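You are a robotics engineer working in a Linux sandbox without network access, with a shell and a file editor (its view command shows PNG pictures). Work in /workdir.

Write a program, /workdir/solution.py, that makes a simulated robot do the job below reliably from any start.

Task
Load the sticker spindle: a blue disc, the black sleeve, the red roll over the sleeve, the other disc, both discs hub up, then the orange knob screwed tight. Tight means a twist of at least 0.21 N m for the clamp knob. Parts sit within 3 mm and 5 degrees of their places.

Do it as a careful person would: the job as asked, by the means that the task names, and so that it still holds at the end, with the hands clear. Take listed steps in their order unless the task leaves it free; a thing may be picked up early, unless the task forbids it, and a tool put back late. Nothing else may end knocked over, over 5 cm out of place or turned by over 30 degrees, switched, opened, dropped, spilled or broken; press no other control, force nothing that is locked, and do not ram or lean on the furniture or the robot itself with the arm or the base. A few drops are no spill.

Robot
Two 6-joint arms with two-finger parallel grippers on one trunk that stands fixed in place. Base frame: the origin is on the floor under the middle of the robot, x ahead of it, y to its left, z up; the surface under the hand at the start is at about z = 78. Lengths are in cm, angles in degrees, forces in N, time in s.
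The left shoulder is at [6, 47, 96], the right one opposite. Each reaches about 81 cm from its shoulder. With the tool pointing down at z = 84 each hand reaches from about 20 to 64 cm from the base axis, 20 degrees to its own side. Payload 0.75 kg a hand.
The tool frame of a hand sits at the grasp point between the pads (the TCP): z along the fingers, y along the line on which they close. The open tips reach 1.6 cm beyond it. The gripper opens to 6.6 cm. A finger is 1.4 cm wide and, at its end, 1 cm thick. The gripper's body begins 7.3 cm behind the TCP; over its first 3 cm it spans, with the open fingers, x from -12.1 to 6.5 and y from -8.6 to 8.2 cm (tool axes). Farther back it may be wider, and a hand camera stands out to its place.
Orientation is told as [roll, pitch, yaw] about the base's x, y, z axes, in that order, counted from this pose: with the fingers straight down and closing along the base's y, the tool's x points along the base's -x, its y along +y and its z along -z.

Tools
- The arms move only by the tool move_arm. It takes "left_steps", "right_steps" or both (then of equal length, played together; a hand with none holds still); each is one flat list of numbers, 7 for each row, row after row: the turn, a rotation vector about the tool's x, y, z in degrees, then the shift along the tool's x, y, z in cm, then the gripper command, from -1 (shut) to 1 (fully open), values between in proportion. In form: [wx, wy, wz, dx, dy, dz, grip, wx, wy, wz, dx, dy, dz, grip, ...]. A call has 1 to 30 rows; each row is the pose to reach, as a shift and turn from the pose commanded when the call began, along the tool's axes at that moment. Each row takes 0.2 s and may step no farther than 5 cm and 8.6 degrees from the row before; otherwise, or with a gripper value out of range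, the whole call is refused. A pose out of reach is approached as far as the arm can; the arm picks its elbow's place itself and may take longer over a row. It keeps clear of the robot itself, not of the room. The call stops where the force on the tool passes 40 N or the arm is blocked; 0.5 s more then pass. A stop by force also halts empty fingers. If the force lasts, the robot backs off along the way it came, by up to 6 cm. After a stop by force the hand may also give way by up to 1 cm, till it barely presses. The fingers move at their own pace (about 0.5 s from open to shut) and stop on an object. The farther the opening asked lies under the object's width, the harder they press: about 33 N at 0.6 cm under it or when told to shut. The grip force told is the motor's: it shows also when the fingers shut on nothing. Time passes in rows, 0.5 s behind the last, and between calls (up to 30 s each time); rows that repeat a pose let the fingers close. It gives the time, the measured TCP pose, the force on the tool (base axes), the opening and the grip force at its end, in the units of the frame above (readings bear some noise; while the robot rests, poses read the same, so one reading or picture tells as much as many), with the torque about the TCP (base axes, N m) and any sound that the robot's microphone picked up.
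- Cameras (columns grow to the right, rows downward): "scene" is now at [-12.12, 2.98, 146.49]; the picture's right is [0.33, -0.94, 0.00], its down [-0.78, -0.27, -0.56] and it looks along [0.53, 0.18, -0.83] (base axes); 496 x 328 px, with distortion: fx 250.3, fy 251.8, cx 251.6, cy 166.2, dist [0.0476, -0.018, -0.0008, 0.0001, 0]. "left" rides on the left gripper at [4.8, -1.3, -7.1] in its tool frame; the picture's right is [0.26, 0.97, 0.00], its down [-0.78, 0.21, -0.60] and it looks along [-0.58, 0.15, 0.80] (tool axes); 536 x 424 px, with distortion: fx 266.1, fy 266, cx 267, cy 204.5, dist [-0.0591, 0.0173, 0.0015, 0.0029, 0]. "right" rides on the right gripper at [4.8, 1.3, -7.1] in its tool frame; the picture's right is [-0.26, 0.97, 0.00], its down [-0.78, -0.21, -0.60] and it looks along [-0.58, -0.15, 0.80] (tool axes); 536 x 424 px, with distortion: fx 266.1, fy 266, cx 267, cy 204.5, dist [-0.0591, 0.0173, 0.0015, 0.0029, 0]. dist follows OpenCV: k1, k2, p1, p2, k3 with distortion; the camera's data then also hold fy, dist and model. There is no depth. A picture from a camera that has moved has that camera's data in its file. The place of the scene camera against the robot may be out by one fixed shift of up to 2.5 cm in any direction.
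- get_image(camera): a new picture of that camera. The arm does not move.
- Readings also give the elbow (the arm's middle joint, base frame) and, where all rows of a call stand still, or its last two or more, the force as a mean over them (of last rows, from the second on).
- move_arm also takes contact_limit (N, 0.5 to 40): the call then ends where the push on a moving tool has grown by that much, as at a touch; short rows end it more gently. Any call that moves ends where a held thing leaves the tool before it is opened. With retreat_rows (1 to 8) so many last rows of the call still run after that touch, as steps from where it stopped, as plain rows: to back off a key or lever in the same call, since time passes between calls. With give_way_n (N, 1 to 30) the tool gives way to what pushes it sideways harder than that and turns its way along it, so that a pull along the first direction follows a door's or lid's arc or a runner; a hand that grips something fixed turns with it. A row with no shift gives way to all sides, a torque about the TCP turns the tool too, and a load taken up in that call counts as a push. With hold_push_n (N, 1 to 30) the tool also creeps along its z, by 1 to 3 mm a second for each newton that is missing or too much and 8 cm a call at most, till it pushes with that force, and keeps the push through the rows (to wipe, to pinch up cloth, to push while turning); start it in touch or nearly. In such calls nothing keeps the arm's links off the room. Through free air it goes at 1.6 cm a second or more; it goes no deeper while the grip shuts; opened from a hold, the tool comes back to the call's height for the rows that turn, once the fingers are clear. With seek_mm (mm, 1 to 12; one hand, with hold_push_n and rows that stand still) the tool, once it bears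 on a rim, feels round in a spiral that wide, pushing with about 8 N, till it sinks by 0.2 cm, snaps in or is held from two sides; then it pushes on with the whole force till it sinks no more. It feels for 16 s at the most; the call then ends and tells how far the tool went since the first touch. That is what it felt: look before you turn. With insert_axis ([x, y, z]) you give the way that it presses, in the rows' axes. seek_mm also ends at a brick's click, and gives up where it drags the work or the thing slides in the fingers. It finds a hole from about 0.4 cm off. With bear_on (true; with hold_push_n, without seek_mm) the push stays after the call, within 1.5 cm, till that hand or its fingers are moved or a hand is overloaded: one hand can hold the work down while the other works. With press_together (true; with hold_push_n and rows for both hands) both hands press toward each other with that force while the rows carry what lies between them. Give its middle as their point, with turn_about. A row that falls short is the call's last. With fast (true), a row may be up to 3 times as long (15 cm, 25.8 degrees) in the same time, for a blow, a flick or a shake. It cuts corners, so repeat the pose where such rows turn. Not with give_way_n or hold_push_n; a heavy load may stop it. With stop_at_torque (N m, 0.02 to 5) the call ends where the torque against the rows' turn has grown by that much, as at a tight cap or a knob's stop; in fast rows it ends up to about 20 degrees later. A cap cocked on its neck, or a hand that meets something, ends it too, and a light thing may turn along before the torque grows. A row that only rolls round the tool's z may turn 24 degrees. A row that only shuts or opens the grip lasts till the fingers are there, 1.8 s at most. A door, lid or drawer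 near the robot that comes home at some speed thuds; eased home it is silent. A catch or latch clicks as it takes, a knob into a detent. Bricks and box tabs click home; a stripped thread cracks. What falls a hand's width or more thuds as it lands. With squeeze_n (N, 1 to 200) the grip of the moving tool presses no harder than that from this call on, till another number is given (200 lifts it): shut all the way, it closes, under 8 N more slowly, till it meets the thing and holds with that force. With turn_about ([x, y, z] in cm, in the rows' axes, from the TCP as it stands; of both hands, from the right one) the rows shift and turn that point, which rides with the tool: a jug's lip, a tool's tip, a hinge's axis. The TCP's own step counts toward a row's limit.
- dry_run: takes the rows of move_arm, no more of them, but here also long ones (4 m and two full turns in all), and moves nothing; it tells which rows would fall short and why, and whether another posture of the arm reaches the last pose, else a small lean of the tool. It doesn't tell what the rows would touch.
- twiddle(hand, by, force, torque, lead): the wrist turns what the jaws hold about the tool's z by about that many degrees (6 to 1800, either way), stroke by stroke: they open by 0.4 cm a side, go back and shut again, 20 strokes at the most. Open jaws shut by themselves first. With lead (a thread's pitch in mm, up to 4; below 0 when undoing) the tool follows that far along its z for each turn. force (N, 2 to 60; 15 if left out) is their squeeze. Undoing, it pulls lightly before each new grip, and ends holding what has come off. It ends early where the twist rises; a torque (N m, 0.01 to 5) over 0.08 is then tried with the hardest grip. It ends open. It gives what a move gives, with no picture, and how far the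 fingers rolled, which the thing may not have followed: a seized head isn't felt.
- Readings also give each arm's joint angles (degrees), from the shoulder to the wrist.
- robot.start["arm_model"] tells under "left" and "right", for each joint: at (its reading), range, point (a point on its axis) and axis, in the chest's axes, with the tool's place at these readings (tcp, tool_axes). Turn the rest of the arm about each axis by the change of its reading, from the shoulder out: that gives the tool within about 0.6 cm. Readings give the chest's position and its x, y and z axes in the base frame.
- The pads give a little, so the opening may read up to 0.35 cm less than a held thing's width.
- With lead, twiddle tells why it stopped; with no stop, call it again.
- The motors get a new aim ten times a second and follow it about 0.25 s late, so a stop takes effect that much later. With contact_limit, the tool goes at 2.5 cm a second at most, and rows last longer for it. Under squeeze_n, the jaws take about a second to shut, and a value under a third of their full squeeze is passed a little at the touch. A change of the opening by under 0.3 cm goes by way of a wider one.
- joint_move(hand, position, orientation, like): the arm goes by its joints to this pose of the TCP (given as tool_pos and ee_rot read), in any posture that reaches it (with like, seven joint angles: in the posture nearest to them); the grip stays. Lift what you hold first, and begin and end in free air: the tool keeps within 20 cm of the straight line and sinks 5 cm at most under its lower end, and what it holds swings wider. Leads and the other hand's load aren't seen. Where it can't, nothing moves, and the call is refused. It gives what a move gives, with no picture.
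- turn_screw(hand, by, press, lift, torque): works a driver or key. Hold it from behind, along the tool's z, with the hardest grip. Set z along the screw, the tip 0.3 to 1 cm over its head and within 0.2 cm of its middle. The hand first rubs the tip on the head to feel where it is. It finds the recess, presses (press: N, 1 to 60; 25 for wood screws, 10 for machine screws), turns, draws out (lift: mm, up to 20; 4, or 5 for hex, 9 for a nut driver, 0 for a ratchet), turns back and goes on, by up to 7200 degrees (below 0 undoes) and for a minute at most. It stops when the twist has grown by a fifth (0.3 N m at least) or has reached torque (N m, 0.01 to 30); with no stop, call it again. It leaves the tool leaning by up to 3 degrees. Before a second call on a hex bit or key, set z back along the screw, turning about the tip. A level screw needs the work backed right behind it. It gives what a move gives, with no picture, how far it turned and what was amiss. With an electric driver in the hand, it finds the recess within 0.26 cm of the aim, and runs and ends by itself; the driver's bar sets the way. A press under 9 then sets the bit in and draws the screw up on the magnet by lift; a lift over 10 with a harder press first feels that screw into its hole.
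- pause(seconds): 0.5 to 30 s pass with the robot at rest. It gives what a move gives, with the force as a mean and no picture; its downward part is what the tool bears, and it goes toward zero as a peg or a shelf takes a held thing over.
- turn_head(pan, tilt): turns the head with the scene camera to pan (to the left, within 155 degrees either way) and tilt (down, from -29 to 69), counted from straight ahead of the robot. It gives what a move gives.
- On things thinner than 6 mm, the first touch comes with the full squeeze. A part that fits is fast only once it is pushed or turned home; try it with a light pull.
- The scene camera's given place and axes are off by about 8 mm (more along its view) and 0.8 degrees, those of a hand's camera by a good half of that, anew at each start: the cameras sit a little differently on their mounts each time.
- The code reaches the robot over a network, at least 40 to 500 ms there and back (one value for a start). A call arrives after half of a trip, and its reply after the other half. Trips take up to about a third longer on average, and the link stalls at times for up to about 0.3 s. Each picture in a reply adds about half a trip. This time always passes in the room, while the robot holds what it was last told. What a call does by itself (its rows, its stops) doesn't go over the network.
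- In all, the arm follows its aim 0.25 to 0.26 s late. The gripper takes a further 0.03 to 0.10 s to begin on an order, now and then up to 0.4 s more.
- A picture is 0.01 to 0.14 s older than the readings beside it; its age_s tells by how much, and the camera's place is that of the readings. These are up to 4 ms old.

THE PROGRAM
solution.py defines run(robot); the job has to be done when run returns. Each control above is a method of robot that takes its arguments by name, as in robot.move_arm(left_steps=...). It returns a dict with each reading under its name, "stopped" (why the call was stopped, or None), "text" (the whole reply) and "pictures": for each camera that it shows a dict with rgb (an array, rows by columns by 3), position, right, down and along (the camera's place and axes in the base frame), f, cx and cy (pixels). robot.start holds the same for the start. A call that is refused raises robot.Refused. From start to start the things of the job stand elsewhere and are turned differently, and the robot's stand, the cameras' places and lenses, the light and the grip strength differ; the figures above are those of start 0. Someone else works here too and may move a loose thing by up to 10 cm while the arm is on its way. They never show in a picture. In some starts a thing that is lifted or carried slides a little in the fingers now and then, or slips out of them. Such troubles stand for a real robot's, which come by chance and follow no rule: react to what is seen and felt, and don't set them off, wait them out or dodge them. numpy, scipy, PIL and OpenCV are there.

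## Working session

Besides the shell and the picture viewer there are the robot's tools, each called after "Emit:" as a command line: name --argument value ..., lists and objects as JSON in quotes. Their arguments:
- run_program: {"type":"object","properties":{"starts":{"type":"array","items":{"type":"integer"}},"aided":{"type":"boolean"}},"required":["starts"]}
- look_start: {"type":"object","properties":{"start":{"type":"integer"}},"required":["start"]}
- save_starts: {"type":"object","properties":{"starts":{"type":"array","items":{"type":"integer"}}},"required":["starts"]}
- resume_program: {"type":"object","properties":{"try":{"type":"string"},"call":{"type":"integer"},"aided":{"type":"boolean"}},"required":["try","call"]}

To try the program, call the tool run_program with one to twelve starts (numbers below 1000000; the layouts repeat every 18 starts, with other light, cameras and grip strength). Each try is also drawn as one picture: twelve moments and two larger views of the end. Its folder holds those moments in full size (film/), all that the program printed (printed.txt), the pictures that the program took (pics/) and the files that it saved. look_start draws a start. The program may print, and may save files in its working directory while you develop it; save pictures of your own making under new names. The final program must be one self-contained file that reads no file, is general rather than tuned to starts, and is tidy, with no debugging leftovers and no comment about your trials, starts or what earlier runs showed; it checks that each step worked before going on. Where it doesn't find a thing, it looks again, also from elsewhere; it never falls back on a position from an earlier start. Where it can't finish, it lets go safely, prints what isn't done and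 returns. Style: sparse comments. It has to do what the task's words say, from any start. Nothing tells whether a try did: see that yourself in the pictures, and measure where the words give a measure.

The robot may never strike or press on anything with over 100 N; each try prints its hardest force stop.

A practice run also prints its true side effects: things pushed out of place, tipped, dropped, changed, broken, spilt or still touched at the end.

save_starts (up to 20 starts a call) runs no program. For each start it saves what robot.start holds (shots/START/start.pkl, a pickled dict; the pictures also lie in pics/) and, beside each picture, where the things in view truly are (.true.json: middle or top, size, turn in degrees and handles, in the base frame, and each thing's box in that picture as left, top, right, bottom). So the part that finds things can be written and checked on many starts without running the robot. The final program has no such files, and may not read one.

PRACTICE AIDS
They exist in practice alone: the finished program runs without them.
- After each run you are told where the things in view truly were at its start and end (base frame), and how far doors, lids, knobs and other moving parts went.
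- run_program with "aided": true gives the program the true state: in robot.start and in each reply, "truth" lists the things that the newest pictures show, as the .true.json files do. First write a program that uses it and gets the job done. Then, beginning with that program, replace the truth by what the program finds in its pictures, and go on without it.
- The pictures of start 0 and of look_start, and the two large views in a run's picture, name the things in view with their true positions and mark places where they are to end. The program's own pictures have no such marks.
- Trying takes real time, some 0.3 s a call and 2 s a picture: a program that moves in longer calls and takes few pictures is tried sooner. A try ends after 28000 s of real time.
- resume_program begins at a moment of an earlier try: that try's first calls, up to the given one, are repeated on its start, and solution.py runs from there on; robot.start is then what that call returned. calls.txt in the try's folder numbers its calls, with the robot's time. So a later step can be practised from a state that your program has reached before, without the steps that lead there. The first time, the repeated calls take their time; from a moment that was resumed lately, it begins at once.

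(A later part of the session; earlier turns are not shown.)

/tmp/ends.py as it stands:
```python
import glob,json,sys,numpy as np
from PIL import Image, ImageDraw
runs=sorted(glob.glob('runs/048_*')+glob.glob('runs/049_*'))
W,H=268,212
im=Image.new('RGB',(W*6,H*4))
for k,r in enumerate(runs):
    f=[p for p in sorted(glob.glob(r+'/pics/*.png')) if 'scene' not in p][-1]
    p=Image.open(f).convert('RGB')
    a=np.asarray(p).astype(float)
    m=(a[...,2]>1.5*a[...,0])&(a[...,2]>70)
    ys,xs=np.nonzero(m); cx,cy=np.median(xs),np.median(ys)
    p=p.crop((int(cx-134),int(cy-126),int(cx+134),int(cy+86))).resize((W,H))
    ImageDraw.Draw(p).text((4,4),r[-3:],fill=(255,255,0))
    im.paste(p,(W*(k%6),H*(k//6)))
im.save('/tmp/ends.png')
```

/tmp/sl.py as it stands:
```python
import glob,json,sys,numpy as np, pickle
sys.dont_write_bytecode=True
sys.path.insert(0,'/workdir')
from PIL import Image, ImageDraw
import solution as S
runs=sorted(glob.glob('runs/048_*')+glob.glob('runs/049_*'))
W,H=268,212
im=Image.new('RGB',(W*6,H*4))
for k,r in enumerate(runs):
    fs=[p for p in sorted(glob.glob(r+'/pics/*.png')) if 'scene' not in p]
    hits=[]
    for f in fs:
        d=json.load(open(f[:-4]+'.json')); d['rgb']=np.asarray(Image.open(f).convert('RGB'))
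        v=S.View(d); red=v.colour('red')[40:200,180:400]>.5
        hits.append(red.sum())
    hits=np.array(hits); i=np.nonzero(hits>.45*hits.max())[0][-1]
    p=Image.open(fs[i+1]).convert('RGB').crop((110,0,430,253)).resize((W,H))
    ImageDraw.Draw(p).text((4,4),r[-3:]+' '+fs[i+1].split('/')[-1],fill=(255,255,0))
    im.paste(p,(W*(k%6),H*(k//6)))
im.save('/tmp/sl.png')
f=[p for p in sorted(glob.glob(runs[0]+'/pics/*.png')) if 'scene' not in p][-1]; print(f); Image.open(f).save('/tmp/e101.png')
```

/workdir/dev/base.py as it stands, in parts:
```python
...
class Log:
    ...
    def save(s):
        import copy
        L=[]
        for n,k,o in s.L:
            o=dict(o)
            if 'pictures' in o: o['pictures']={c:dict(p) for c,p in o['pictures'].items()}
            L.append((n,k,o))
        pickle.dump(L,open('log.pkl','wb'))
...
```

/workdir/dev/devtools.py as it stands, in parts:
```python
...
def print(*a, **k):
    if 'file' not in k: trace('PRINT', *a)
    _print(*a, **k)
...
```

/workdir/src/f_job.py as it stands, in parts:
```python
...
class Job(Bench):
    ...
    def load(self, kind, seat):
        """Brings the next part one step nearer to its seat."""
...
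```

Emit:
save_starts --starts '[1007,1025,1043,1061,1079,1097,1115,1133,1151,1169,1187,1205,1223,1241,1259,1277,1295,1313,1331,1349]'

```text
shots/1007: start.pkl, pics/000_scene.true.json, pics/000_right.true.json, pics/000_left.true.json
shots/1025: start.pkl, pics/000_scene.true.json, pics/000_right.true.json, pics/000_left.true.json
shots/1043: start.pkl, pics/000_scene.true.json, pics/000_right.true.json, pics/000_left.true.json
shots/1061: start.pkl, pics/000_scene.true.json, pics/000_right.true.json, pics/000_left.true.json
shots/1079: start.pkl, pics/000_scene.true.json, pics/000_right.true.json, pics/000_left.true.json
shots/1097: start.pkl, pics/000_scene.true.json, pics/000_right.true.json, pics/000_left.true.json
shots/1115: start.pkl, pics/000_scene.true.json, pics/000_right.true.json, pics/000_left.true.json
shots/1133: start.pkl, pics/000_scene.true.json, pics/000_right.true.json, pics/000_left.true.json
shots/1151: start.pkl, pics/000_scene.true.json, pics/000_right.true.json, pics/000_left.true.json
shots/1169: start.pkl, pics/000_scene.true.json, pics/000_right.true.json, pics/000_left.true.json
shots/1187: start.pkl, pics/000_scene.true.json, pics/000_right.true.json, pics/000_left.true.json
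shots/1205: start.pkl, pics/000_scene.true.json, pics/000_right.true.json, pics/000_left.true.json
shots/1223: start.pkl, pics/000_scene.true.json, pics/000_right.true.json, pics/000_left.true.json
shots/1241: start.pkl, pics/000_scene.true.json, pics/000_right.true.json, pics/000_left.true.json
shots/1259: start.pkl, pics/000_scene.true.json, pics/000_right.true.json, pics/000_left.true.json
shots/1277: start.pkl, pics/000_scene.true.json, pics/000_right.true.json, pics/000_left.true.json
shots/1295: start.pkl, pics/000_scene.true.json, pics/000_right.true.json, pics/000_left.true.json
shots/1313: start.pkl, pics/000_scene.true.json, pics/000_right.true.json, pics/000_left.true.json
shots/1331: start.pkl, pics/000_scene.true.json, pics/000_right.true.json, pics/000_left.true.json
shots/1349: start.pkl, pics/000_scene.true.json, pics/000_right.true.json, pics/000_left.true.json
```

```bash
cd /workdir; python - <<'E'
import pickle,glob,numpy as np
for n in range(1007,1350,18):
    st=pickle.load(open(f'/workdir/shots/{n}/start.pkl','rb'))
    print(n,n%18,st['left_joint angles'][3],st['left_tool_pos'],st['right_joint angles'][3],st['right_tool_pos'])
E
```

```text
1007 17 79.3 [39.7, 43.47, 112.92] 41.7 [28.95, -1.51, 104.09]
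1025 17 88.9 [30.57, 28.57, 111.71] 49.2 [28.82, -2.94, 104.1]
1043 17 80.6 [34.84, 38.96, 115.78] 55.2 [28.67, -4.29, 104.11]
1061 17 95.4 [35.87, 36.98, 107.95] 40.5 [28.98, -1.32, 104.05]
1079 17 83.5 [29.72, 29.49, 114.95] 36.1 [29.02, -0.62, 104.1]
1097 17 80.7 [30.67, 28.49, 114.97] 45.0 [28.8, -3.53, 106.39]
1115 17 90.3 [28.6, 30.56, 113.39] 27.9 [29.03, 0.38, 104.06]
1133 17 86.0 [38.25, 35.33, 109.63] 38.9 [28.99, -1.03, 104.1]
1151 17 85.6 [37.07, 35.47, 110.96] 51.1 [28.79, -3.37, 104.12]
1169 17 84.4 [32.4, 26.48, 111.19] 44.4 [28.91, -1.97, 104.09]
1187 17 87.0 [32.85, 30.44, 111.82] 31.7 [29.02, -0.05, 104.06]
1205 17 81.1 [35.88, 33.78, 113.3] 42.1 [28.93, -1.58, 104.08]
1223 17 82.1 [34.6, 36.19, 114.64] 47.9 [28.85, -2.67, 104.12]
1241 17 76.2 [31.18, 27.94, 116.08] 30.2 [29.01, 0.13, 104.06]
1259 17 90.4 [34.86, 38.94, 111.72] 28.5 [29.01, 0.29, 104.03]
1277 17 82.6 [30.15, 29.04, 114.88] 14.5 [28.98, 1.18, 104.02]
1295 17 73.3 [26.76, 23.23, 117.13] 42.4 [28.82, -3.14, 106.51]
1313 17 86.6 [28.19, 30.93, 115.28] 15.0 [28.94, 1.23, 104.0]
1331 17 97.4 [35.71, 38.84, 107.63] 45.2 [28.89, -2.14, 104.11]
1349 17 81.1 [33.48, 32.03, 114.48] 54.6 [28.7, -4.17, 104.12]
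```

Emit:
run_program --starts '[161,1277,1313]'

```text
start 161: the program ran to its end; ended at 381 s after 226 calls; force stops 0; side effects: none; picture: runs/054_start161/film.png
truly, at the start (base frame, cm): guide disc middle [30.4, 36.0, 78.9], turned 39.0 degrees; core sleeve middle [36.7, -5.6, 80.2], turned 167.0 degrees; sticker roll middle [43.5, 1.7, 80.8], turned 45.0 degrees; guide disc middle [43.2, 33.1, 78.9], turned -14.0 degrees; clamp knob middle [32.2, 3.1, 78.9], turned -10.0 degrees; parcel scale tare button middle [52.6, -5.0, 84.4], slid to -0.0 (shut 0.0, open 0.2); parcel scale middle [64.5, 1.0, 97.0], turned -90.0 degrees
truly, at the end (base frame, cm): guide disc middle [37.2, 12.5, 86.5], turned 25.0 degrees; sticker roll middle [37.3, 12.3, 82.6], turned 45.0 degrees; guide disc middle [37.2, 12.4, 80.3], turned -45.0 degrees; clamp knob middle [37.2, 12.5, 88.3], turned -173.0 degrees
truly, parts that move: parcel scale tare button slides from 0 (shut) to 2 (open) mm: -0 at the start, -0 to -0 on the way, -0 at the end; mode dial turns from -40 (shut) to 40 (open) degrees: -40 at the start, -40 to -40 on the way, -40 at the end; undo key slides from 0 (shut) to 3 (open) mm: -0 at the start, -0 to -0 on the way, -0 at the end; print key slides from 0 (shut) to 3 (open) mm: -0 at the start, -0 to -0 on the way, -0 at the end; feed key slides from 0 (shut) to 3 (open) mm: -0 at the start, -0 to -0 on the way, -0 at the end
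The spindle is loaded and the knob is tight.

start 1277: the program ran to its end; ended at 409 s after 278 calls; force stops 0; side effects: none; picture: runs/054_start1277/film.png
truly, at the start (base frame, cm): guide disc middle [30.4, 36.0, 78.9], turned 39.0 degrees; core sleeve middle [36.7, -5.6, 80.2], turned 167.0 degrees; sticker roll middle [43.5, 1.7, 80.8], turned 45.0 degrees; guide disc middle [43.2, 33.1, 78.9], turned -14.0 degrees; clamp knob middle [32.2, 3.1, 78.9], turned -10.0 degrees; parcel scale tare button middle [52.6, -5.0, 84.4], slid to -0.0 (shut 0.0, open 0.2); parcel scale middle [64.5, 1.0, 97.0], turned -90.0 degrees
truly, at the end (base frame, cm): guide disc middle [37.2, 12.5, 86.5], turned 25.0 degrees; sticker roll middle [37.3, 12.4, 82.6], turned 14.0 degrees; guide disc middle [37.2, 12.5, 80.3], turned -45.0 degrees; clamp knob middle [37.2, 12.5, 88.3], turned -122.0 degrees
truly, parts that move: parcel scale tare button slides from 0 (shut) to 2 (open) mm: -0 at the start, -0 to -0 on the way, -0 at the end; mode dial turns from -40 (shut) to 40 (open) degrees: -40 at the start, -40 to -40 on the way, -40 at the end; undo key slides from 0 (shut) to 3 (open) mm: -0 at the start, -0 to -0 on the way, -0 at the end; print key slides from 0 (shut) to 3 (open) mm: -0 at the start, -0 to -0 on the way, -0 at the end; terminal power switch turns from -12 (shut) to 12 (open) degrees: 12 at the start, 12 to 12 on the way, 12 at the end; feed key slides from 0 (shut) to 3 (open) mm: -0 at the start, -0 to -0 on the way, -0 at the end
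Trying again: a lift stopped in row 6 (left hand): the held thing left the tool; the commanded pose is now the measured one
Trying again: the roll left the hand
The spindle is loaded and the knob is tight.

start 1313: the program ran to its end; ended at 389 s after 247 calls; force stops 0; side effects: none; picture: runs/054_start1313/film.png
truly, at the start (base frame, cm): guide disc middle [30.4, 36.0, 78.9], turned 39.0 degrees; core sleeve middle [36.7, -5.6, 80.2], turned 167.0 degrees; sticker roll middle [43.5, 1.7, 80.8], turned 45.0 degrees; guide disc middle [43.2, 33.1, 78.9], turned -14.0 degrees; clamp knob middle [32.2, 3.1, 78.9], turned -10.0 degrees; parcel scale tare button middle [52.6, -5.0, 84.4], slid to -0.0 (shut 0.0, open 0.2); parcel scale middle [64.5, 1.0, 97.0], turned -90.0 degrees
truly, at the end (base frame, cm): guide disc middle [37.1, 12.5, 86.5], turned 25.0 degrees; sticker roll middle [37.2, 12.6, 82.6], turned 45.0 degrees; guide disc middle [37.2, 12.5, 80.3], turned -44.0 degrees; clamp knob middle [37.2, 12.5, 88.3], turned -167.0 degrees
truly, parts that move: parcel scale tare button slides from 0 (shut) to 2 (open) mm: -0 at the start, -0 to -0 on the way, -0 at the end; mode dial turns from -40 (shut) to 40 (open) degrees: -40 at the start, -40 to -40 on the way, -40 at the end; undo key slides from 0 (shut) to 3 (open) mm: -0 at the start, -0 to -0 on the way, -0 at the end; print key slides from 0 (shut) to 3 (open) mm: -0 at the start, -0 to -0 on the way, -0 at the end
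The spindle is loaded and the knob is tight.
```

```bash
cd /workdir; for s in 161 1277 1313; do head -5 runs/054_start$s/calls.txt | tr '\n' '|'; echo; done
```

```text
1 2.9 s move_arm|2 6.0 s joint_move|3 7.2 s move_arm|4 8.9 s turn_head|5 9.1 s get_image|
1 2.9 s move_arm|2 5.8 s joint_move|3 6.8 s move_arm|4 8.3 s turn_head|5 8.5 s get_image|
1 3.0 s move_arm|2 5.9 s joint_move|3 7.0 s move_arm|4 8.3 s turn_head|5 8.5 s get_image|
```

Emit:
run_program --starts '[173,174,175,176,177,178,179,180,181,182,183,184]'

```text
start 173: the program ran to its end; ended at 442 s after 260 calls; force stops 0; side effects: none; picture: runs/055_start173/film.png
truly, at the start (base frame, cm): guide disc middle [36.5, 16.4, 78.9], turned 154.0 degrees; core sleeve middle [51.2, 11.4, 80.2], turned 165.0 degrees; sticker roll middle [44.5, -8.3, 80.8], turned 27.0 degrees; guide disc middle [43.1, 30.2, 78.9], turned -163.0 degrees; clamp knob middle [36.7, -9.8, 78.9], turned -151.0 degrees; parcel scale tare button middle [57.6, -15.0, 84.4], slid to -0.0 (shut 0.0, open 0.2); parcel scale middle [69.5, -9.0, 97.0], turned -90.0 degrees; rubber stamp middle [66.0, -36.0, 90.9], turned -80.0 degrees
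truly, at the end (base frame, cm): guide disc middle [42.2, 2.5, 80.3], turned 154.0 degrees; sticker roll middle [42.2, 2.5, 82.6], turned 45.0 degrees; guide disc middle [42.3, 2.5, 86.5], turned -179.0 degrees; clamp knob middle [42.2, 2.5, 88.3], turned -31.0 degrees
truly, parts that move: parcel scale tare button slides from 0 (shut) to 2 (open) mm: -0 at the start, -0 to -0 on the way, -0 at the end; mode dial turns from -40 (shut) to 40 (open) degrees: -40 at the start, -40 to -40 on the way, -40 at the end; feed key slides from 0 (shut) to 3 (open) mm: -0 at the start, -0 to -0 on the way, -0 at the end; undo key slides from 0 (shut) to 3 (open) mm: -0 at the start, -0 to -0 on the way, -0 at the end
The spindle is loaded and the knob is tight.

start 174: the program ran to its end; ended at 384 s after 243 calls; force stops 0; side effects: none; picture: runs/055_start174/film.png
truly, at the start (base frame, cm): guide disc middle [38.8, 20.9, 78.9], turned -160.0 degrees; core sleeve middle [32.8, 2.7, 80.2], turned -179.0 degrees; sticker roll middle [38.3, 9.0, 80.8], turned -6.0 degrees; guide disc middle [50.5, 13.0, 78.9], turned -1.0 degrees; clamp knob middle [46.2, -22.6, 78.9], turned -42.0 degrees; parcel scale tare button middle [57.6, -20.0, 84.4], slid to -0.0 (shut 0.0, open 0.2)
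truly, at the end (base frame, cm): guide disc middle [42.2, -2.6, 86.5], turned -174.0 degrees; sticker roll middle [42.1, -2.6, 82.6], turned -21.0 degrees; guide disc middle [42.2, -2.6, 80.3], turned -31.0 degrees; clamp knob middle [42.2, -2.5, 88.3], turned -126.0 degrees; parcel scale tare button middle [57.6, -20.0, 84.4], slid to -0.0 (shut 0.0, open 0.2)
truly, parts that move: parcel scale tare button slides from 0 (shut) to 2 (open) mm: -0 at the start, -0 to -0 on the way, -0 at the end; mode dial turns from -40 (shut) to 40 (open) degrees: -40 at the start, -40 to -40 on the way, -40 at the end; undo key slides from 0 (shut) to 3 (open) mm: -0 at the start, -0 to -0 on the way, -0 at the end; feed key slides from 0 (shut) to 3 (open) mm: -0 at the start, -0 to -0 on the way, -0 at the end; print key slides from 0 (shut) to 3 (open) mm: -0 at the start, -0 to -0 on the way, -0 at the end
The spindle is loaded and the knob is tight.

start 175: the program ran to its end; ended at 419 s after 279 calls; force stops 0; side effects: none; picture: runs/055_start175/film.png
truly, at the start (base frame, cm): guide disc middle [34.3, 21.4, 78.9], turned -132.0 degrees; core sleeve middle [30.7, 12.1, 80.2], turned 87.0 degrees; sticker roll middle [34.3, -9.8, 80.8], turned -117.0 degrees; guide disc middle [47.4, 16.7, 78.9], turned 21.0 degrees; clamp knob middle [27.3, -5.5, 78.9], turned -99.0 degrees; parcel scale tare button middle [52.6, -15.0, 84.4], slid to -0.0 (shut 0.0, open 0.2); parcel scale middle [64.5, -9.0, 97.0], turned -90.0 degrees
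truly, at the end (base frame, cm): guide disc middle [37.2, 2.5, 86.5], turned -140.0 degrees; sticker roll middle [37.2, 2.6, 82.6], turned -135.0 degrees; guide disc middle [37.2, 2.5, 80.3], turned -11.0 degrees; clamp knob middle [37.2, 2.5, 88.3], turned -93.0 degrees; parcel scale tare button middle [52.6, -15.0, 84.4], slid to -0.0 (shut 0.0, open 0.2); rubber stamp middle [61.0, -36.0, 90.9], turned -80.0 degrees
truly, parts that move: parcel scale tare button slides from 0 (shut) to 2 (open) mm: -0 at the start, -0 to -0 on the way, -0 at the end; mode dial turns from -40 (shut) to 40 (open) degrees: -40 at the start, -40 to -40 on the way, -40 at the end; feed key slides from 0 (shut) to 3 (open) mm: -0 at the start, -0 to -0 on the way, -0 at the end; undo key slides from 0 (shut) to 3 (open) mm: -0 at the start, -0 to -0 on the way, -0 at the end; print key slides from 0 (shut) to 3 (open) mm: -0 at the start, -0 to -0 on the way, -0 at the end
Trying again: a lift stopped in row 4 (right hand): the held thing left the tool; the commanded pose is now the measured one
Trying again: the roll left the hand
The spindle is loaded and the knob is tight.

start 176: the program ran to its end; ended at 398 s after 248 calls; force stops 0; side effects: none; picture: runs/055_start176/film.png
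truly, at the start (base frame, cm): guide disc middle [46.2, 22.7, 78.9], turned 69.0 degrees; core sleeve middle [37.1, 22.9, 80.2], turned 141.0 degrees; sticker roll middle [53.3, -4.8, 80.8], turned 79.0 degrees; guide disc middle [56.1, 35.3, 78.9], turned -164.0 degrees; clamp knob middle [56.1, 21.6, 78.9], turned 145.0 degrees; parcel scale tare button middle [62.6, -5.0, 84.4], slid to -0.0 (shut 0.0, open 0.2)
truly, at the end (base frame, cm): guide disc middle [47.2, 12.6, 80.3], turned 54.0 degrees; sticker roll middle [47.3, 12.7, 82.6], turned 65.0 degrees; guide disc middle [47.2, 12.5, 86.5], turned 166.0 degrees; clamp knob middle [47.2, 12.5, 88.3], turned 95.0 degrees
truly, parts that move: parcel scale tare button slides from 0 (shut) to 2 (open) mm: -0 at the start, -0 to -0 on the way, -0 at the end; undo key slides from 0 (shut) to 3 (open) mm: -0 at the start, -0 to -0 on the way, -0 at the end; mode dial turns from -40 (shut) to 40 (open) degrees: -40 at the start, -40 to -40 on the way, -40 at the end; print key slides from 0 (shut) to 3 (open) mm: -0 at the start, -0 to -0 on the way, -0 at the end; terminal power switch turns from -12 (shut) to 12 (open) degrees: 12 at the start, 12 to 12 on the way, 12 at the end; feed key slides from 0 (shut) to 3 (open) mm: -0 at the start, -0 to -0 on the way, -0 at the end
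The spindle is loaded and the knob is tight.

start 177: the program ran to its end; ended at 357 s after 245 calls; force stops 0; side effects: none; picture: runs/055_start177/film.png
truly, at the start (base frame, cm): guide disc middle [43.2, 27.8, 78.9], turned -95.0 degrees; core sleeve middle [38.2, -13.3, 80.2], turned 68.0 degrees; sticker roll middle [47.9, -11.5, 80.8], turned -105.0 degrees; guide disc middle [46.3, 16.3, 78.9], turned -103.0 degrees; clamp knob middle [37.5, -18.8, 78.9], turned 159.0 degrees; parcel scale tare button middle [57.6, -15.0, 84.4], slid to -0.0 (shut 0.0, open 0.2)
truly, at the end (base frame, cm): guide disc middle [42.3, 2.5, 86.5], turned -110.0 degrees; sticker roll middle [42.2, 2.6, 82.6], turned -91.0 degrees; guide disc middle [42.2, 2.5, 80.3], turned -118.0 degrees; clamp knob middle [42.2, 2.5, 88.3], turned 60.0 degrees
truly, parts that move: parcel scale tare button slides from 0 (shut) to 2 (open) mm: -0 at the start, -0 to -0 on the way, -0 at the end
The spindle is loaded and the knob is tight.

start 178: the program ran to its end; ended at 346 s after 243 calls; force stops 0; side effects: none; picture: runs/055_start178/film.png
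truly, at the start (base frame, cm): guide disc middle [32.7, 8.3, 78.9], turned -170.0 degrees; core sleeve middle [28.1, -21.1, 80.2], turned -46.0 degrees; sticker roll middle [38.2, -19.1, 80.8], turned 179.0 degrees; guide disc middle [34.0, 25.0, 78.9], turned -129.0 degrees; clamp knob middle [43.8, -7.8, 78.9], turned -67.0 degrees; parcel scale tare button middle [52.6, -20.0, 84.4], slid to -0.0 (shut 0.0, open 0.2); rubber stamp middle [61.0, -41.0, 90.9], turned -80.0 degrees; parcel scale middle [64.5, -14.0, 97.0], turned -90.0 degrees
truly, at the end (base frame, cm): guide disc middle [37.2, -2.5, 80.3], turned -167.0 degrees; sticker roll middle [37.3, -2.5, 82.6], turned -166.0 degrees; guide disc middle [37.2, -2.5, 86.5], turned -141.0 degrees; clamp knob middle [37.2, -2.5, 88.3], turned -179.0 degrees; parcel scale tare button middle [52.6, -20.0, 84.4], slid to -0.0 (shut 0.0, open 0.2); rubber stamp middle [61.0, -41.0, 90.9], turned -80.0 degrees
truly, parts that move: parcel scale tare button slides from 0 (shut) to 2 (open) mm: -0 at the start, -0 to -0 on the way, -0 at the end; feed key slides from 0 (shut) to 3 (open) mm: -0 at the start, -0 to -0 on the way, -0 at the end
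The spindle is loaded and the knob is tight.

start 179: the program ran to its end; ended at 359 s after 238 calls; force stops 0; side effects: none; picture: runs/055_start179/film.png
truly, at the start (base frame, cm): guide disc middle [30.4, 36.0, 78.9], turned 39.0 degrees; core sleeve middle [36.7, -5.6, 80.2], turned 167.0 degrees; sticker roll middle [43.5, 1.7, 80.8], turned 45.0 degrees; guide disc middle [43.2, 33.1, 78.9], turned -14.0 degrees; clamp knob middle [32.2, 3.1, 78.9], turned -10.0 degrees; parcel scale tare button middle [52.6, -5.0, 84.4], slid to -0.0 (shut 0.0, open 0.2); parcel scale middle [64.5, 1.0, 97.0], turned -90.0 degrees; rubber stamp middle [61.0, -26.0, 90.9], turned -80.0 degrees
truly, at the end (base frame, cm): guide disc middle [37.2, 12.6, 80.3], turned 24.0 degrees; sticker roll middle [37.3, 12.6, 82.6], turned 45.0 degrees; guide disc middle [37.3, 12.5, 86.5], turned -45.0 degrees; clamp knob middle [37.2, 12.5, 88.3], turned -166.0 degrees
truly, parts that move: parcel scale tare button slides from 0 (shut) to 2 (open) mm: -0 at the start, -0 to -0 on the way, -0 at the end; mode dial turns from -40 (shut) to 40 (open) degrees: -40 at the start, -40 to -40 on the way, -40 at the end; undo key slides from 0 (shut) to 3 (open) mm: -0 at the start, -0 to -0 on the way, -0 at the end; print key slides from 0 (shut) to 3 (open) mm: -0 at the start, -0 to -0 on the way, -0 at the end; feed key slides from 0 (shut) to 3 (open) mm: -0 at the start, -0 to -0 on the way, -0 at the end; terminal power switch turns from -12 (shut) to 12 (open) degrees: 12 at the start, 12 to 12 on the way, 12 at the end
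The spindle is loaded and the knob is tight.

start 180: the program ran to its end; ended at 397 s after 245 calls; force stops 0; side effects: none; picture: runs/055_start180/film.png
truly, at the start (base frame, cm): guide disc middle [40.4, 24.9, 78.9], turned -178.0 degrees; core sleeve middle [47.8, -9.0, 80.2], turned 129.0 degrees; sticker roll middle [36.0, -14.3, 80.8], turned 6.0 degrees; guide disc middle [38.1, 13.0, 78.9], turned -90.0 degrees; clamp knob middle [32.7, 2.1, 78.9], turned 161.0 degrees; parcel scale tare button middle [57.6, -15.0, 84.4], slid to -0.0 (shut 0.0, open 0.2); parcel scale middle [69.5, -9.0, 97.0], turned -90.0 degrees; rubber stamp middle [66.0, -36.0, 90.9], turned -80.0 degrees
truly, at the end (base frame, cm): guide disc middle [42.1, 2.5, 86.5], turned 168.0 degrees; sticker roll middle [42.2, 2.6, 82.6], turned 20.0 degrees; guide disc middle [42.2, 2.5, 80.3], turned -89.0 degrees; clamp knob middle [42.2, 2.5, 88.3], turned -83.0 degrees
truly, parts that move: parcel scale tare button slides from 0 (shut) to 2 (open) mm: -0 at the start, -0 to -0 on the way, -0 at the end; feed key slides from 0 (shut) to 3 (open) mm: -0 at the start, -0 to -0 on the way, -0 at the end
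The spindle is loaded and the knob is tight.

start 181: the program ran to its end; ended at 375 s after 244 calls; force stops 0; side effects: none; picture: runs/055_start181/film.png
truly, at the start (base frame, cm): guide disc middle [38.3, 13.4, 78.9], turned 74.0 degrees; core sleeve middle [32.6, -15.4, 80.2], turned -51.0 degrees; sticker roll middle [47.1, -24.5, 80.8], turned -126.0 degrees; guide disc middle [51.5, 8.5, 78.9], turned -95.0 degrees; clamp knob middle [34.3, -10.1, 78.9], turned 71.0 degrees; parcel scale tare button middle [57.6, -25.0, 84.4], slid to -0.0 (shut 0.0, open 0.2); parcel scale middle [69.5, -19.0, 97.0], turned -90.0 degrees; rubber stamp middle [66.0, -46.0, 90.9], turned -80.0 degrees
truly, at the end (base frame, cm): guide disc middle [42.2, -7.5, 86.5], turned 74.0 degrees; sticker roll middle [42.1, -7.5, 82.6], turned -112.0 degrees; guide disc middle [42.2, -7.5, 80.3], turned -108.0 degrees; clamp knob middle [42.2, -7.5, 88.3], turned 106.0 degrees; parcel scale tare button middle [57.6, -25.0, 84.4], slid to -0.0 (shut 0.0, open 0.2)
truly, parts that move: parcel scale tare button slides from 0 (shut) to 2 (open) mm: -0 at the start, -0 to -0 on the way, -0 at the end; mode dial turns from -40 (shut) to 40 (open) degrees: -40 at the start, -40 to -40 on the way, -40 at the end; undo key slides from 0 (shut) to 3 (open) mm: -0 at the start, -0 to -0 on the way, -0 at the end; print key slides from 0 (shut) to 3 (open) mm: -0 at the start, -0 to -0 on the way, -0 at the end; feed key slides from 0 (shut) to 3 (open) mm: -0 at the start, -0 to -0 on the way, -0 at the end
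The spindle is loaded and the knob is tight.

start 182: the program ran to its end; ended at 403 s after 227 calls; force stops 0; side effects: none; picture: runs/055_start182/film.png
truly, at the start (base frame, cm): guide disc middle [37.2, 18.2, 78.9], turned 151.0 degrees; core sleeve middle [52.5, 16.6, 80.2], turned 74.0 degrees; sticker roll middle [42.9, -6.5, 80.8], turned 164.0 degrees; guide disc middle [54.5, 26.9, 78.9], turned -105.0 degrees; clamp knob middle [39.3, 3.4, 78.9], turned -65.0 degrees; parcel scale tare button middle [62.6, -10.0, 84.4], slid to -0.0 (shut 0.0, open 0.2)
truly, at the end (base frame, cm): guide disc middle [47.2, 7.5, 80.3], turned 151.0 degrees; sticker roll middle [47.2, 7.4, 82.6], turned 180.0 degrees; guide disc middle [47.2, 7.5, 86.5], turned -135.0 degrees; clamp knob middle [47.2, 7.5, 88.3], turned -134.0 degrees
truly, parts that move: parcel scale tare button slides from 0 (shut) to 2 (open) mm: -0 at the start, -0 to -0 on the way, -0 at the end; feed key slides from 0 (shut) to 3 (open) mm: -0 at the start, -0 to -0 on the way, -0 at the end; mode dial turns from -40 (shut) to 40 (open) degrees: -40 at the start, -40 to -40 on the way, -40 at the end; undo key slides from 0 (shut) to 3 (open) mm: -0 at the start, -0 to -0 on the way, -0 at the end; print key slides from 0 (shut) to 3 (open) mm: -0 at the start, -0 to -0 on the way, -0 at the end
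The spindle is loaded and the knob is tight.

start 183: the program ran to its end; ended at 428 s after 260 calls; force stops 0; side effects: none; picture: runs/055_start183/film.png
truly, at the start (base frame, cm): guide disc middle [34.1, 11.9, 78.9], turned -85.0 degrees; core sleeve middle [51.3, 7.3, 80.2], turned 89.0 degrees; sticker roll middle [35.0, -16.0, 80.8], turned -152.0 degrees; guide disc middle [46.5, 15.8, 78.9], turned -167.0 degrees; clamp knob middle [27.0, -6.6, 78.9], turned 104.0 degrees; parcel scale tare button middle [52.6, -20.0, 84.4], slid to -0.0 (shut 0.0, open 0.2)
truly, at the end (base frame, cm): guide disc middle [37.2, -2.6, 80.3], turned -86.0 degrees; sticker roll middle [37.2, -2.6, 82.6], turned -135.0 degrees; guide disc middle [37.2, -2.5, 86.5], turned 178.0 degrees; clamp knob middle [37.2, -2.5, 88.3], turned 41.0 degrees; parcel scale tare button middle [52.6, -20.0, 84.4], slid to -0.0 (shut 0.0, open 0.2)
truly, parts that move: parcel scale tare button slides from 0 (shut) to 2 (open) mm: -0 at the start, -0 to -0 on the way, -0 at the end; feed key slides from 0 (shut) to 3 (open) mm: -0 at the start, -0 to -0 on the way, -0 at the end; mode dial turns from -40 (shut) to 40 (open) degrees: -40 at the start, -40 to -40 on the way, -40 at the end; undo key slides from 0 (shut) to 3 (open) mm: -0 at the start, -0 to -0 on the way, -0 at the end; printer lid turns from 0 (shut) to 105 (open) degrees: -0 at the start, -0 to -0 on the way, -0 at the end; print key slides from 0 (shut) to 3 (open) mm: -0 at the start, -0 to -0 on the way, -0 at the end
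The spindle is loaded and the knob is tight.

start 184: the program ran to its end; ended at 390 s after 233 calls; force stops 0; side effects: none; picture: runs/055_start184/film.png
truly, at the start (base frame, cm): guide disc middle [39.8, 24.5, 78.9], turned -92.0 degrees; core sleeve middle [37.1, -13.0, 80.2], turned -135.0 degrees; sticker roll middle [28.3, -16.2, 80.8], turned -28.0 degrees; guide disc middle [40.1, 12.5, 78.9], turned 107.0 degrees; clamp knob middle [48.6, 4.7, 78.9], turned 121.0 degrees; parcel scale tare button middle [52.6, -20.0, 84.4], slid to -0.0 (shut 0.0, open 0.2); parcel scale middle [64.5, -14.0, 97.0], turned -90.0 degrees
truly, at the end (base frame, cm): guide disc middle [37.2, -2.5, 86.5], turned -123.0 degrees; sticker roll middle [37.2, -2.4, 82.6], turned -28.0 degrees; guide disc middle [37.2, -2.5, 80.3], turned 91.0 degrees; clamp knob middle [37.2, -2.5, 88.3], turned 112.0 degrees; parcel scale tare button middle [52.6, -20.0, 84.4], slid to -0.0 (shut 0.0, open 0.2); rubber stamp middle [61.0, -41.0, 90.9], turned -80.0 degrees
truly, parts that move: parcel scale tare button slides from 0 (shut) to 2 (open) mm: -0 at the start, -0 to -0 on the way, -0 at the end; undo key slides from 0 (shut) to 3 (open) mm: -0 at the start, -0 to -0 on the way, -0 at the end; print key slides from 0 (shut) to 3 (open) mm: -0 at the start, -0 to -0 on the way, -0 at the end; mode dial turns from -40 (shut) to 40 (open) degrees: -40 at the start, -40 to -40 on the way, -40 at the end
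The spindle is loaded and the knob is tight.
```

```bash
cd /workdir; sed -i "s/048_/054_/; s/049_/055_/; s/H\*4/H*3/; s/r\[-3:\]/r[14:]/" /tmp/ends.py /tmp/sl.py; python /tmp/ends.py; python /tmp/sl.py; python - <<'E'
from PIL import Image
a,b=Image.open('/tmp/ends.png'),Image.open('/tmp/sl.png')
im=Image.new('RGB',(a.width,a.height*2)); im.paste(a,(0,0)); im.paste(b,(0,a.height)); im.save('/tmp/both.png')
import glob,json
from PIL import ImageDraw
for r in ('runs/055_start175','runs/054_start1277'):
    calls=[l.split() for l in open(r+'/calls.txt')]
    times=[float(c[1]) for c in calls if c[3]=='get_image']
    fs=[p for p in sorted(glob.glob(r+'/pics/*.png')) if '/000_' not in p]
    sel=list(zip(times,fs))[9:79]
    W,H=160,127
    im=Image.new('RGB',(W*10,H*7))
    for k,(t,f) in enumerate(sel):
        p=Image.open(f).convert('RGB').resize((W,H)); ImageDraw.Draw(p).text((4,4),f'{t}',fill=(255,255,0))
        im.paste(p,(W*(k%10),H*(k//10)))
    im.save('/tmp/m_'+r[14:]+'.png')
E
```

```text
runs/054_start1277/pics/314_left.png
```

View /tmp/both.png

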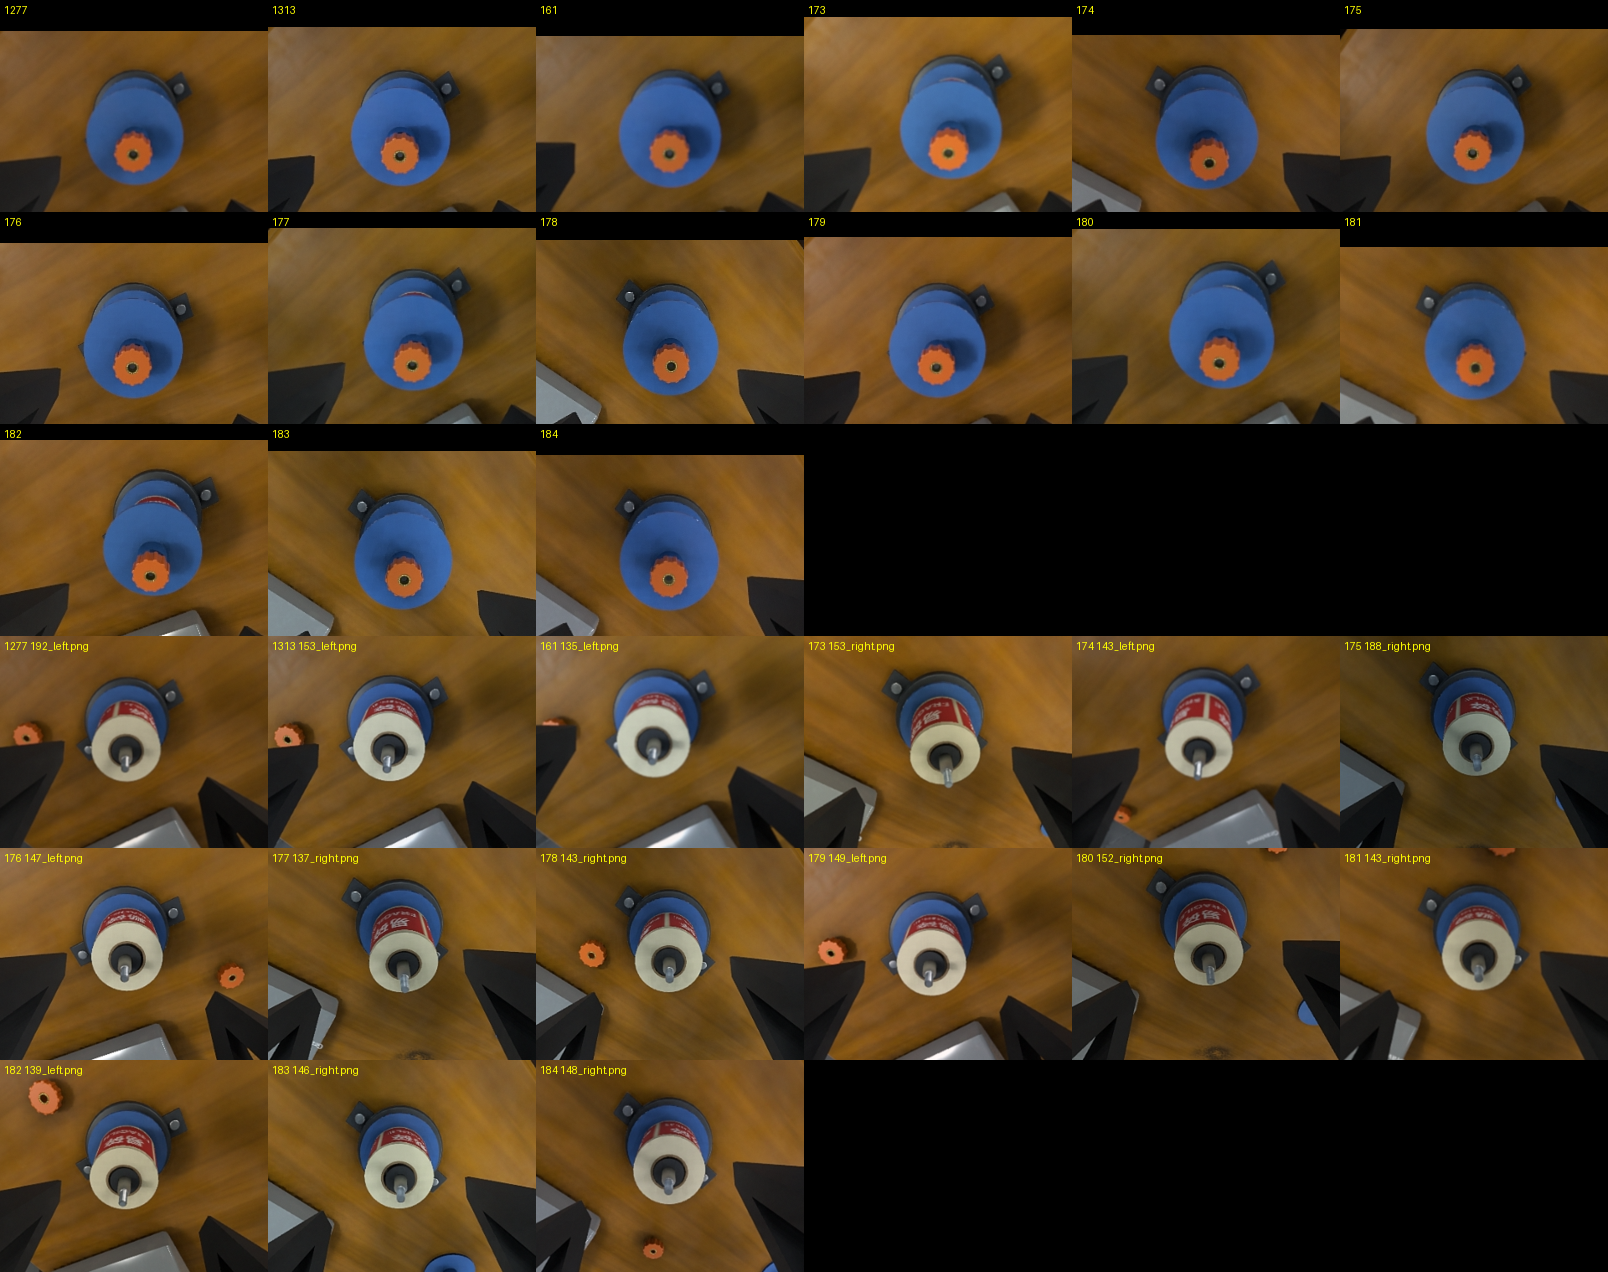

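View /tmp/m_175.png

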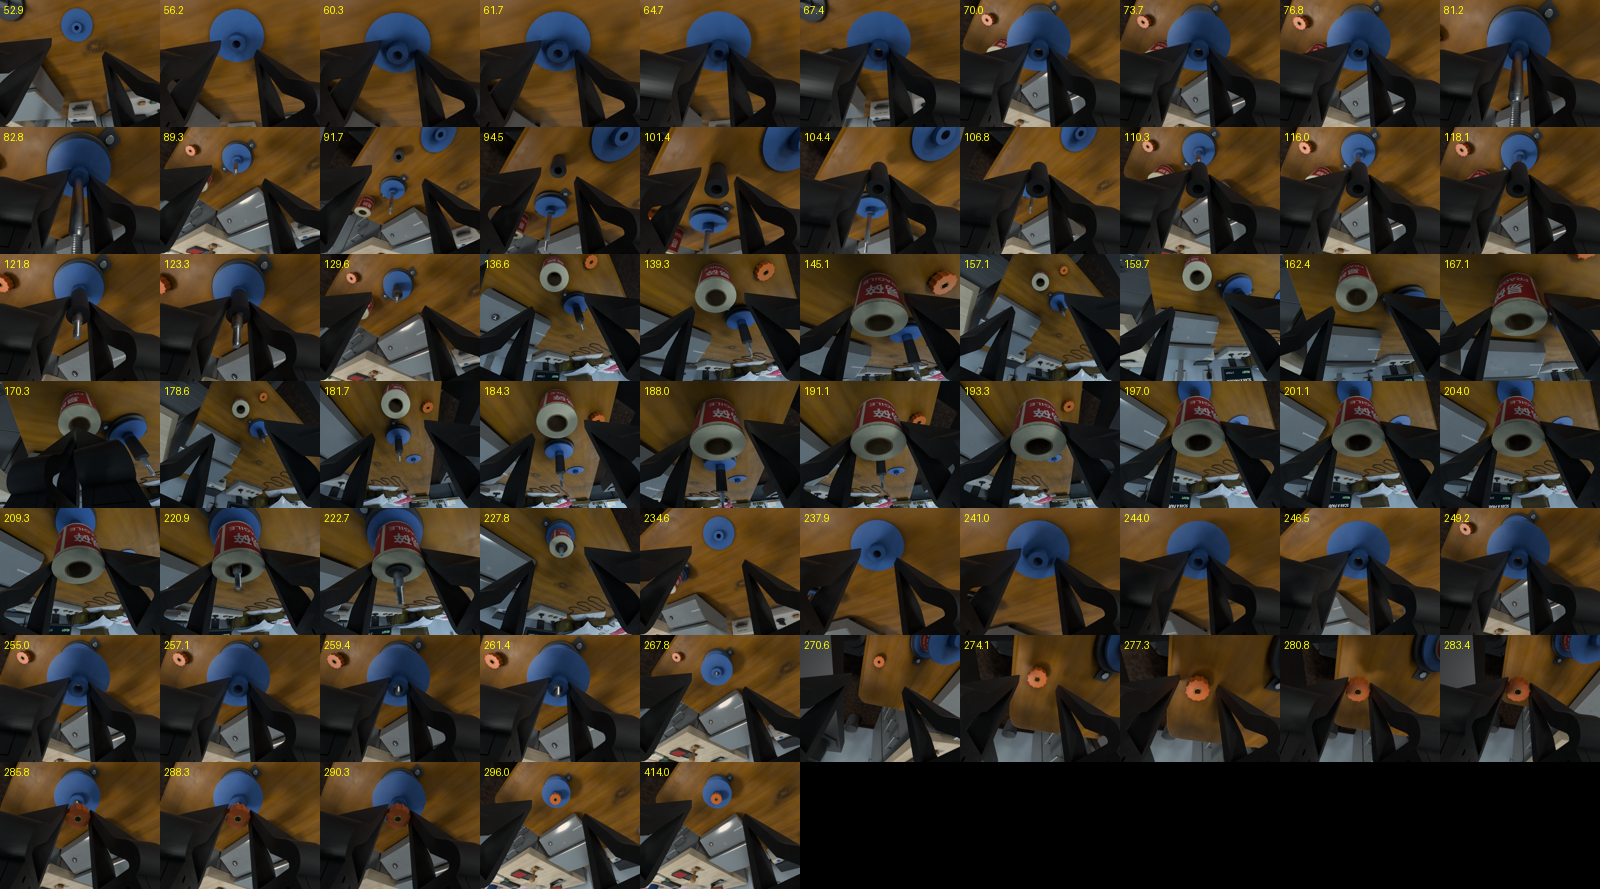

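View /tmp/m_1277.png

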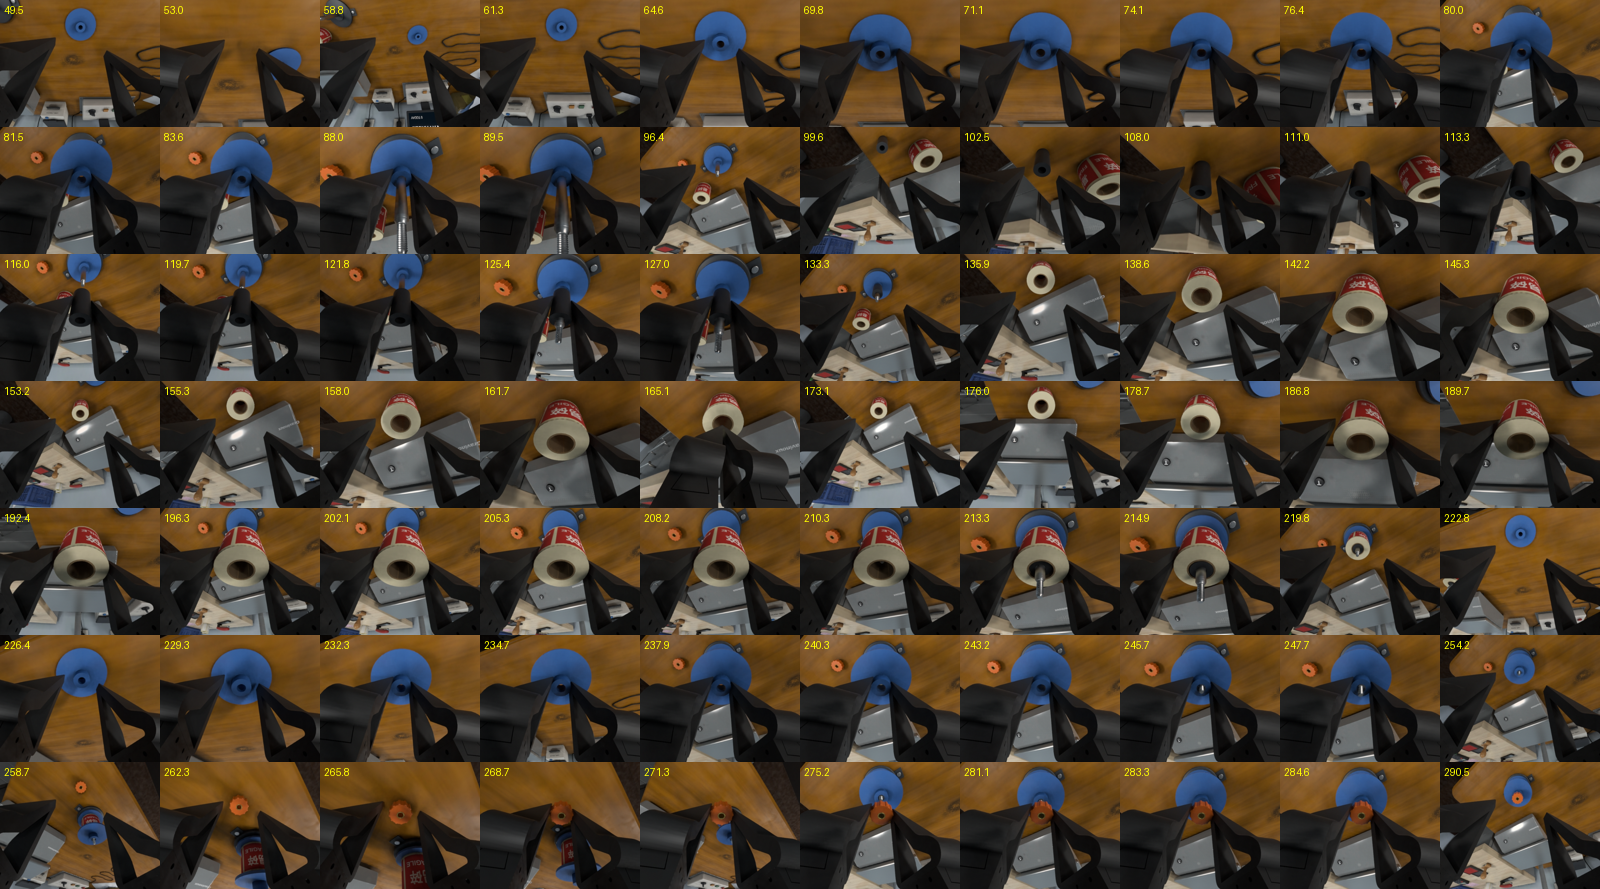

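```bash
cd /workdir; cmp solution.py dev/final_5.py && cmp solution.py runs/055_start184/solution.py && echo "solution.py is the tested file"; grep -nE "open\(|pickle|trace|truth|imwrite|\.save\(" solution.py; grep -n "print(" solution.py
```

```text
solution.py is the tested file
1650:                print('Trying again:', trouble)
1663:                print('The hand is not yet clear:', trouble)
1671:        print('Stopped:', trouble)
1674:        print('The spindle is loaded and the knob is tight.')
1677:        print('Not done:', ', '.join(undone + ['the knob is not tight']))
```

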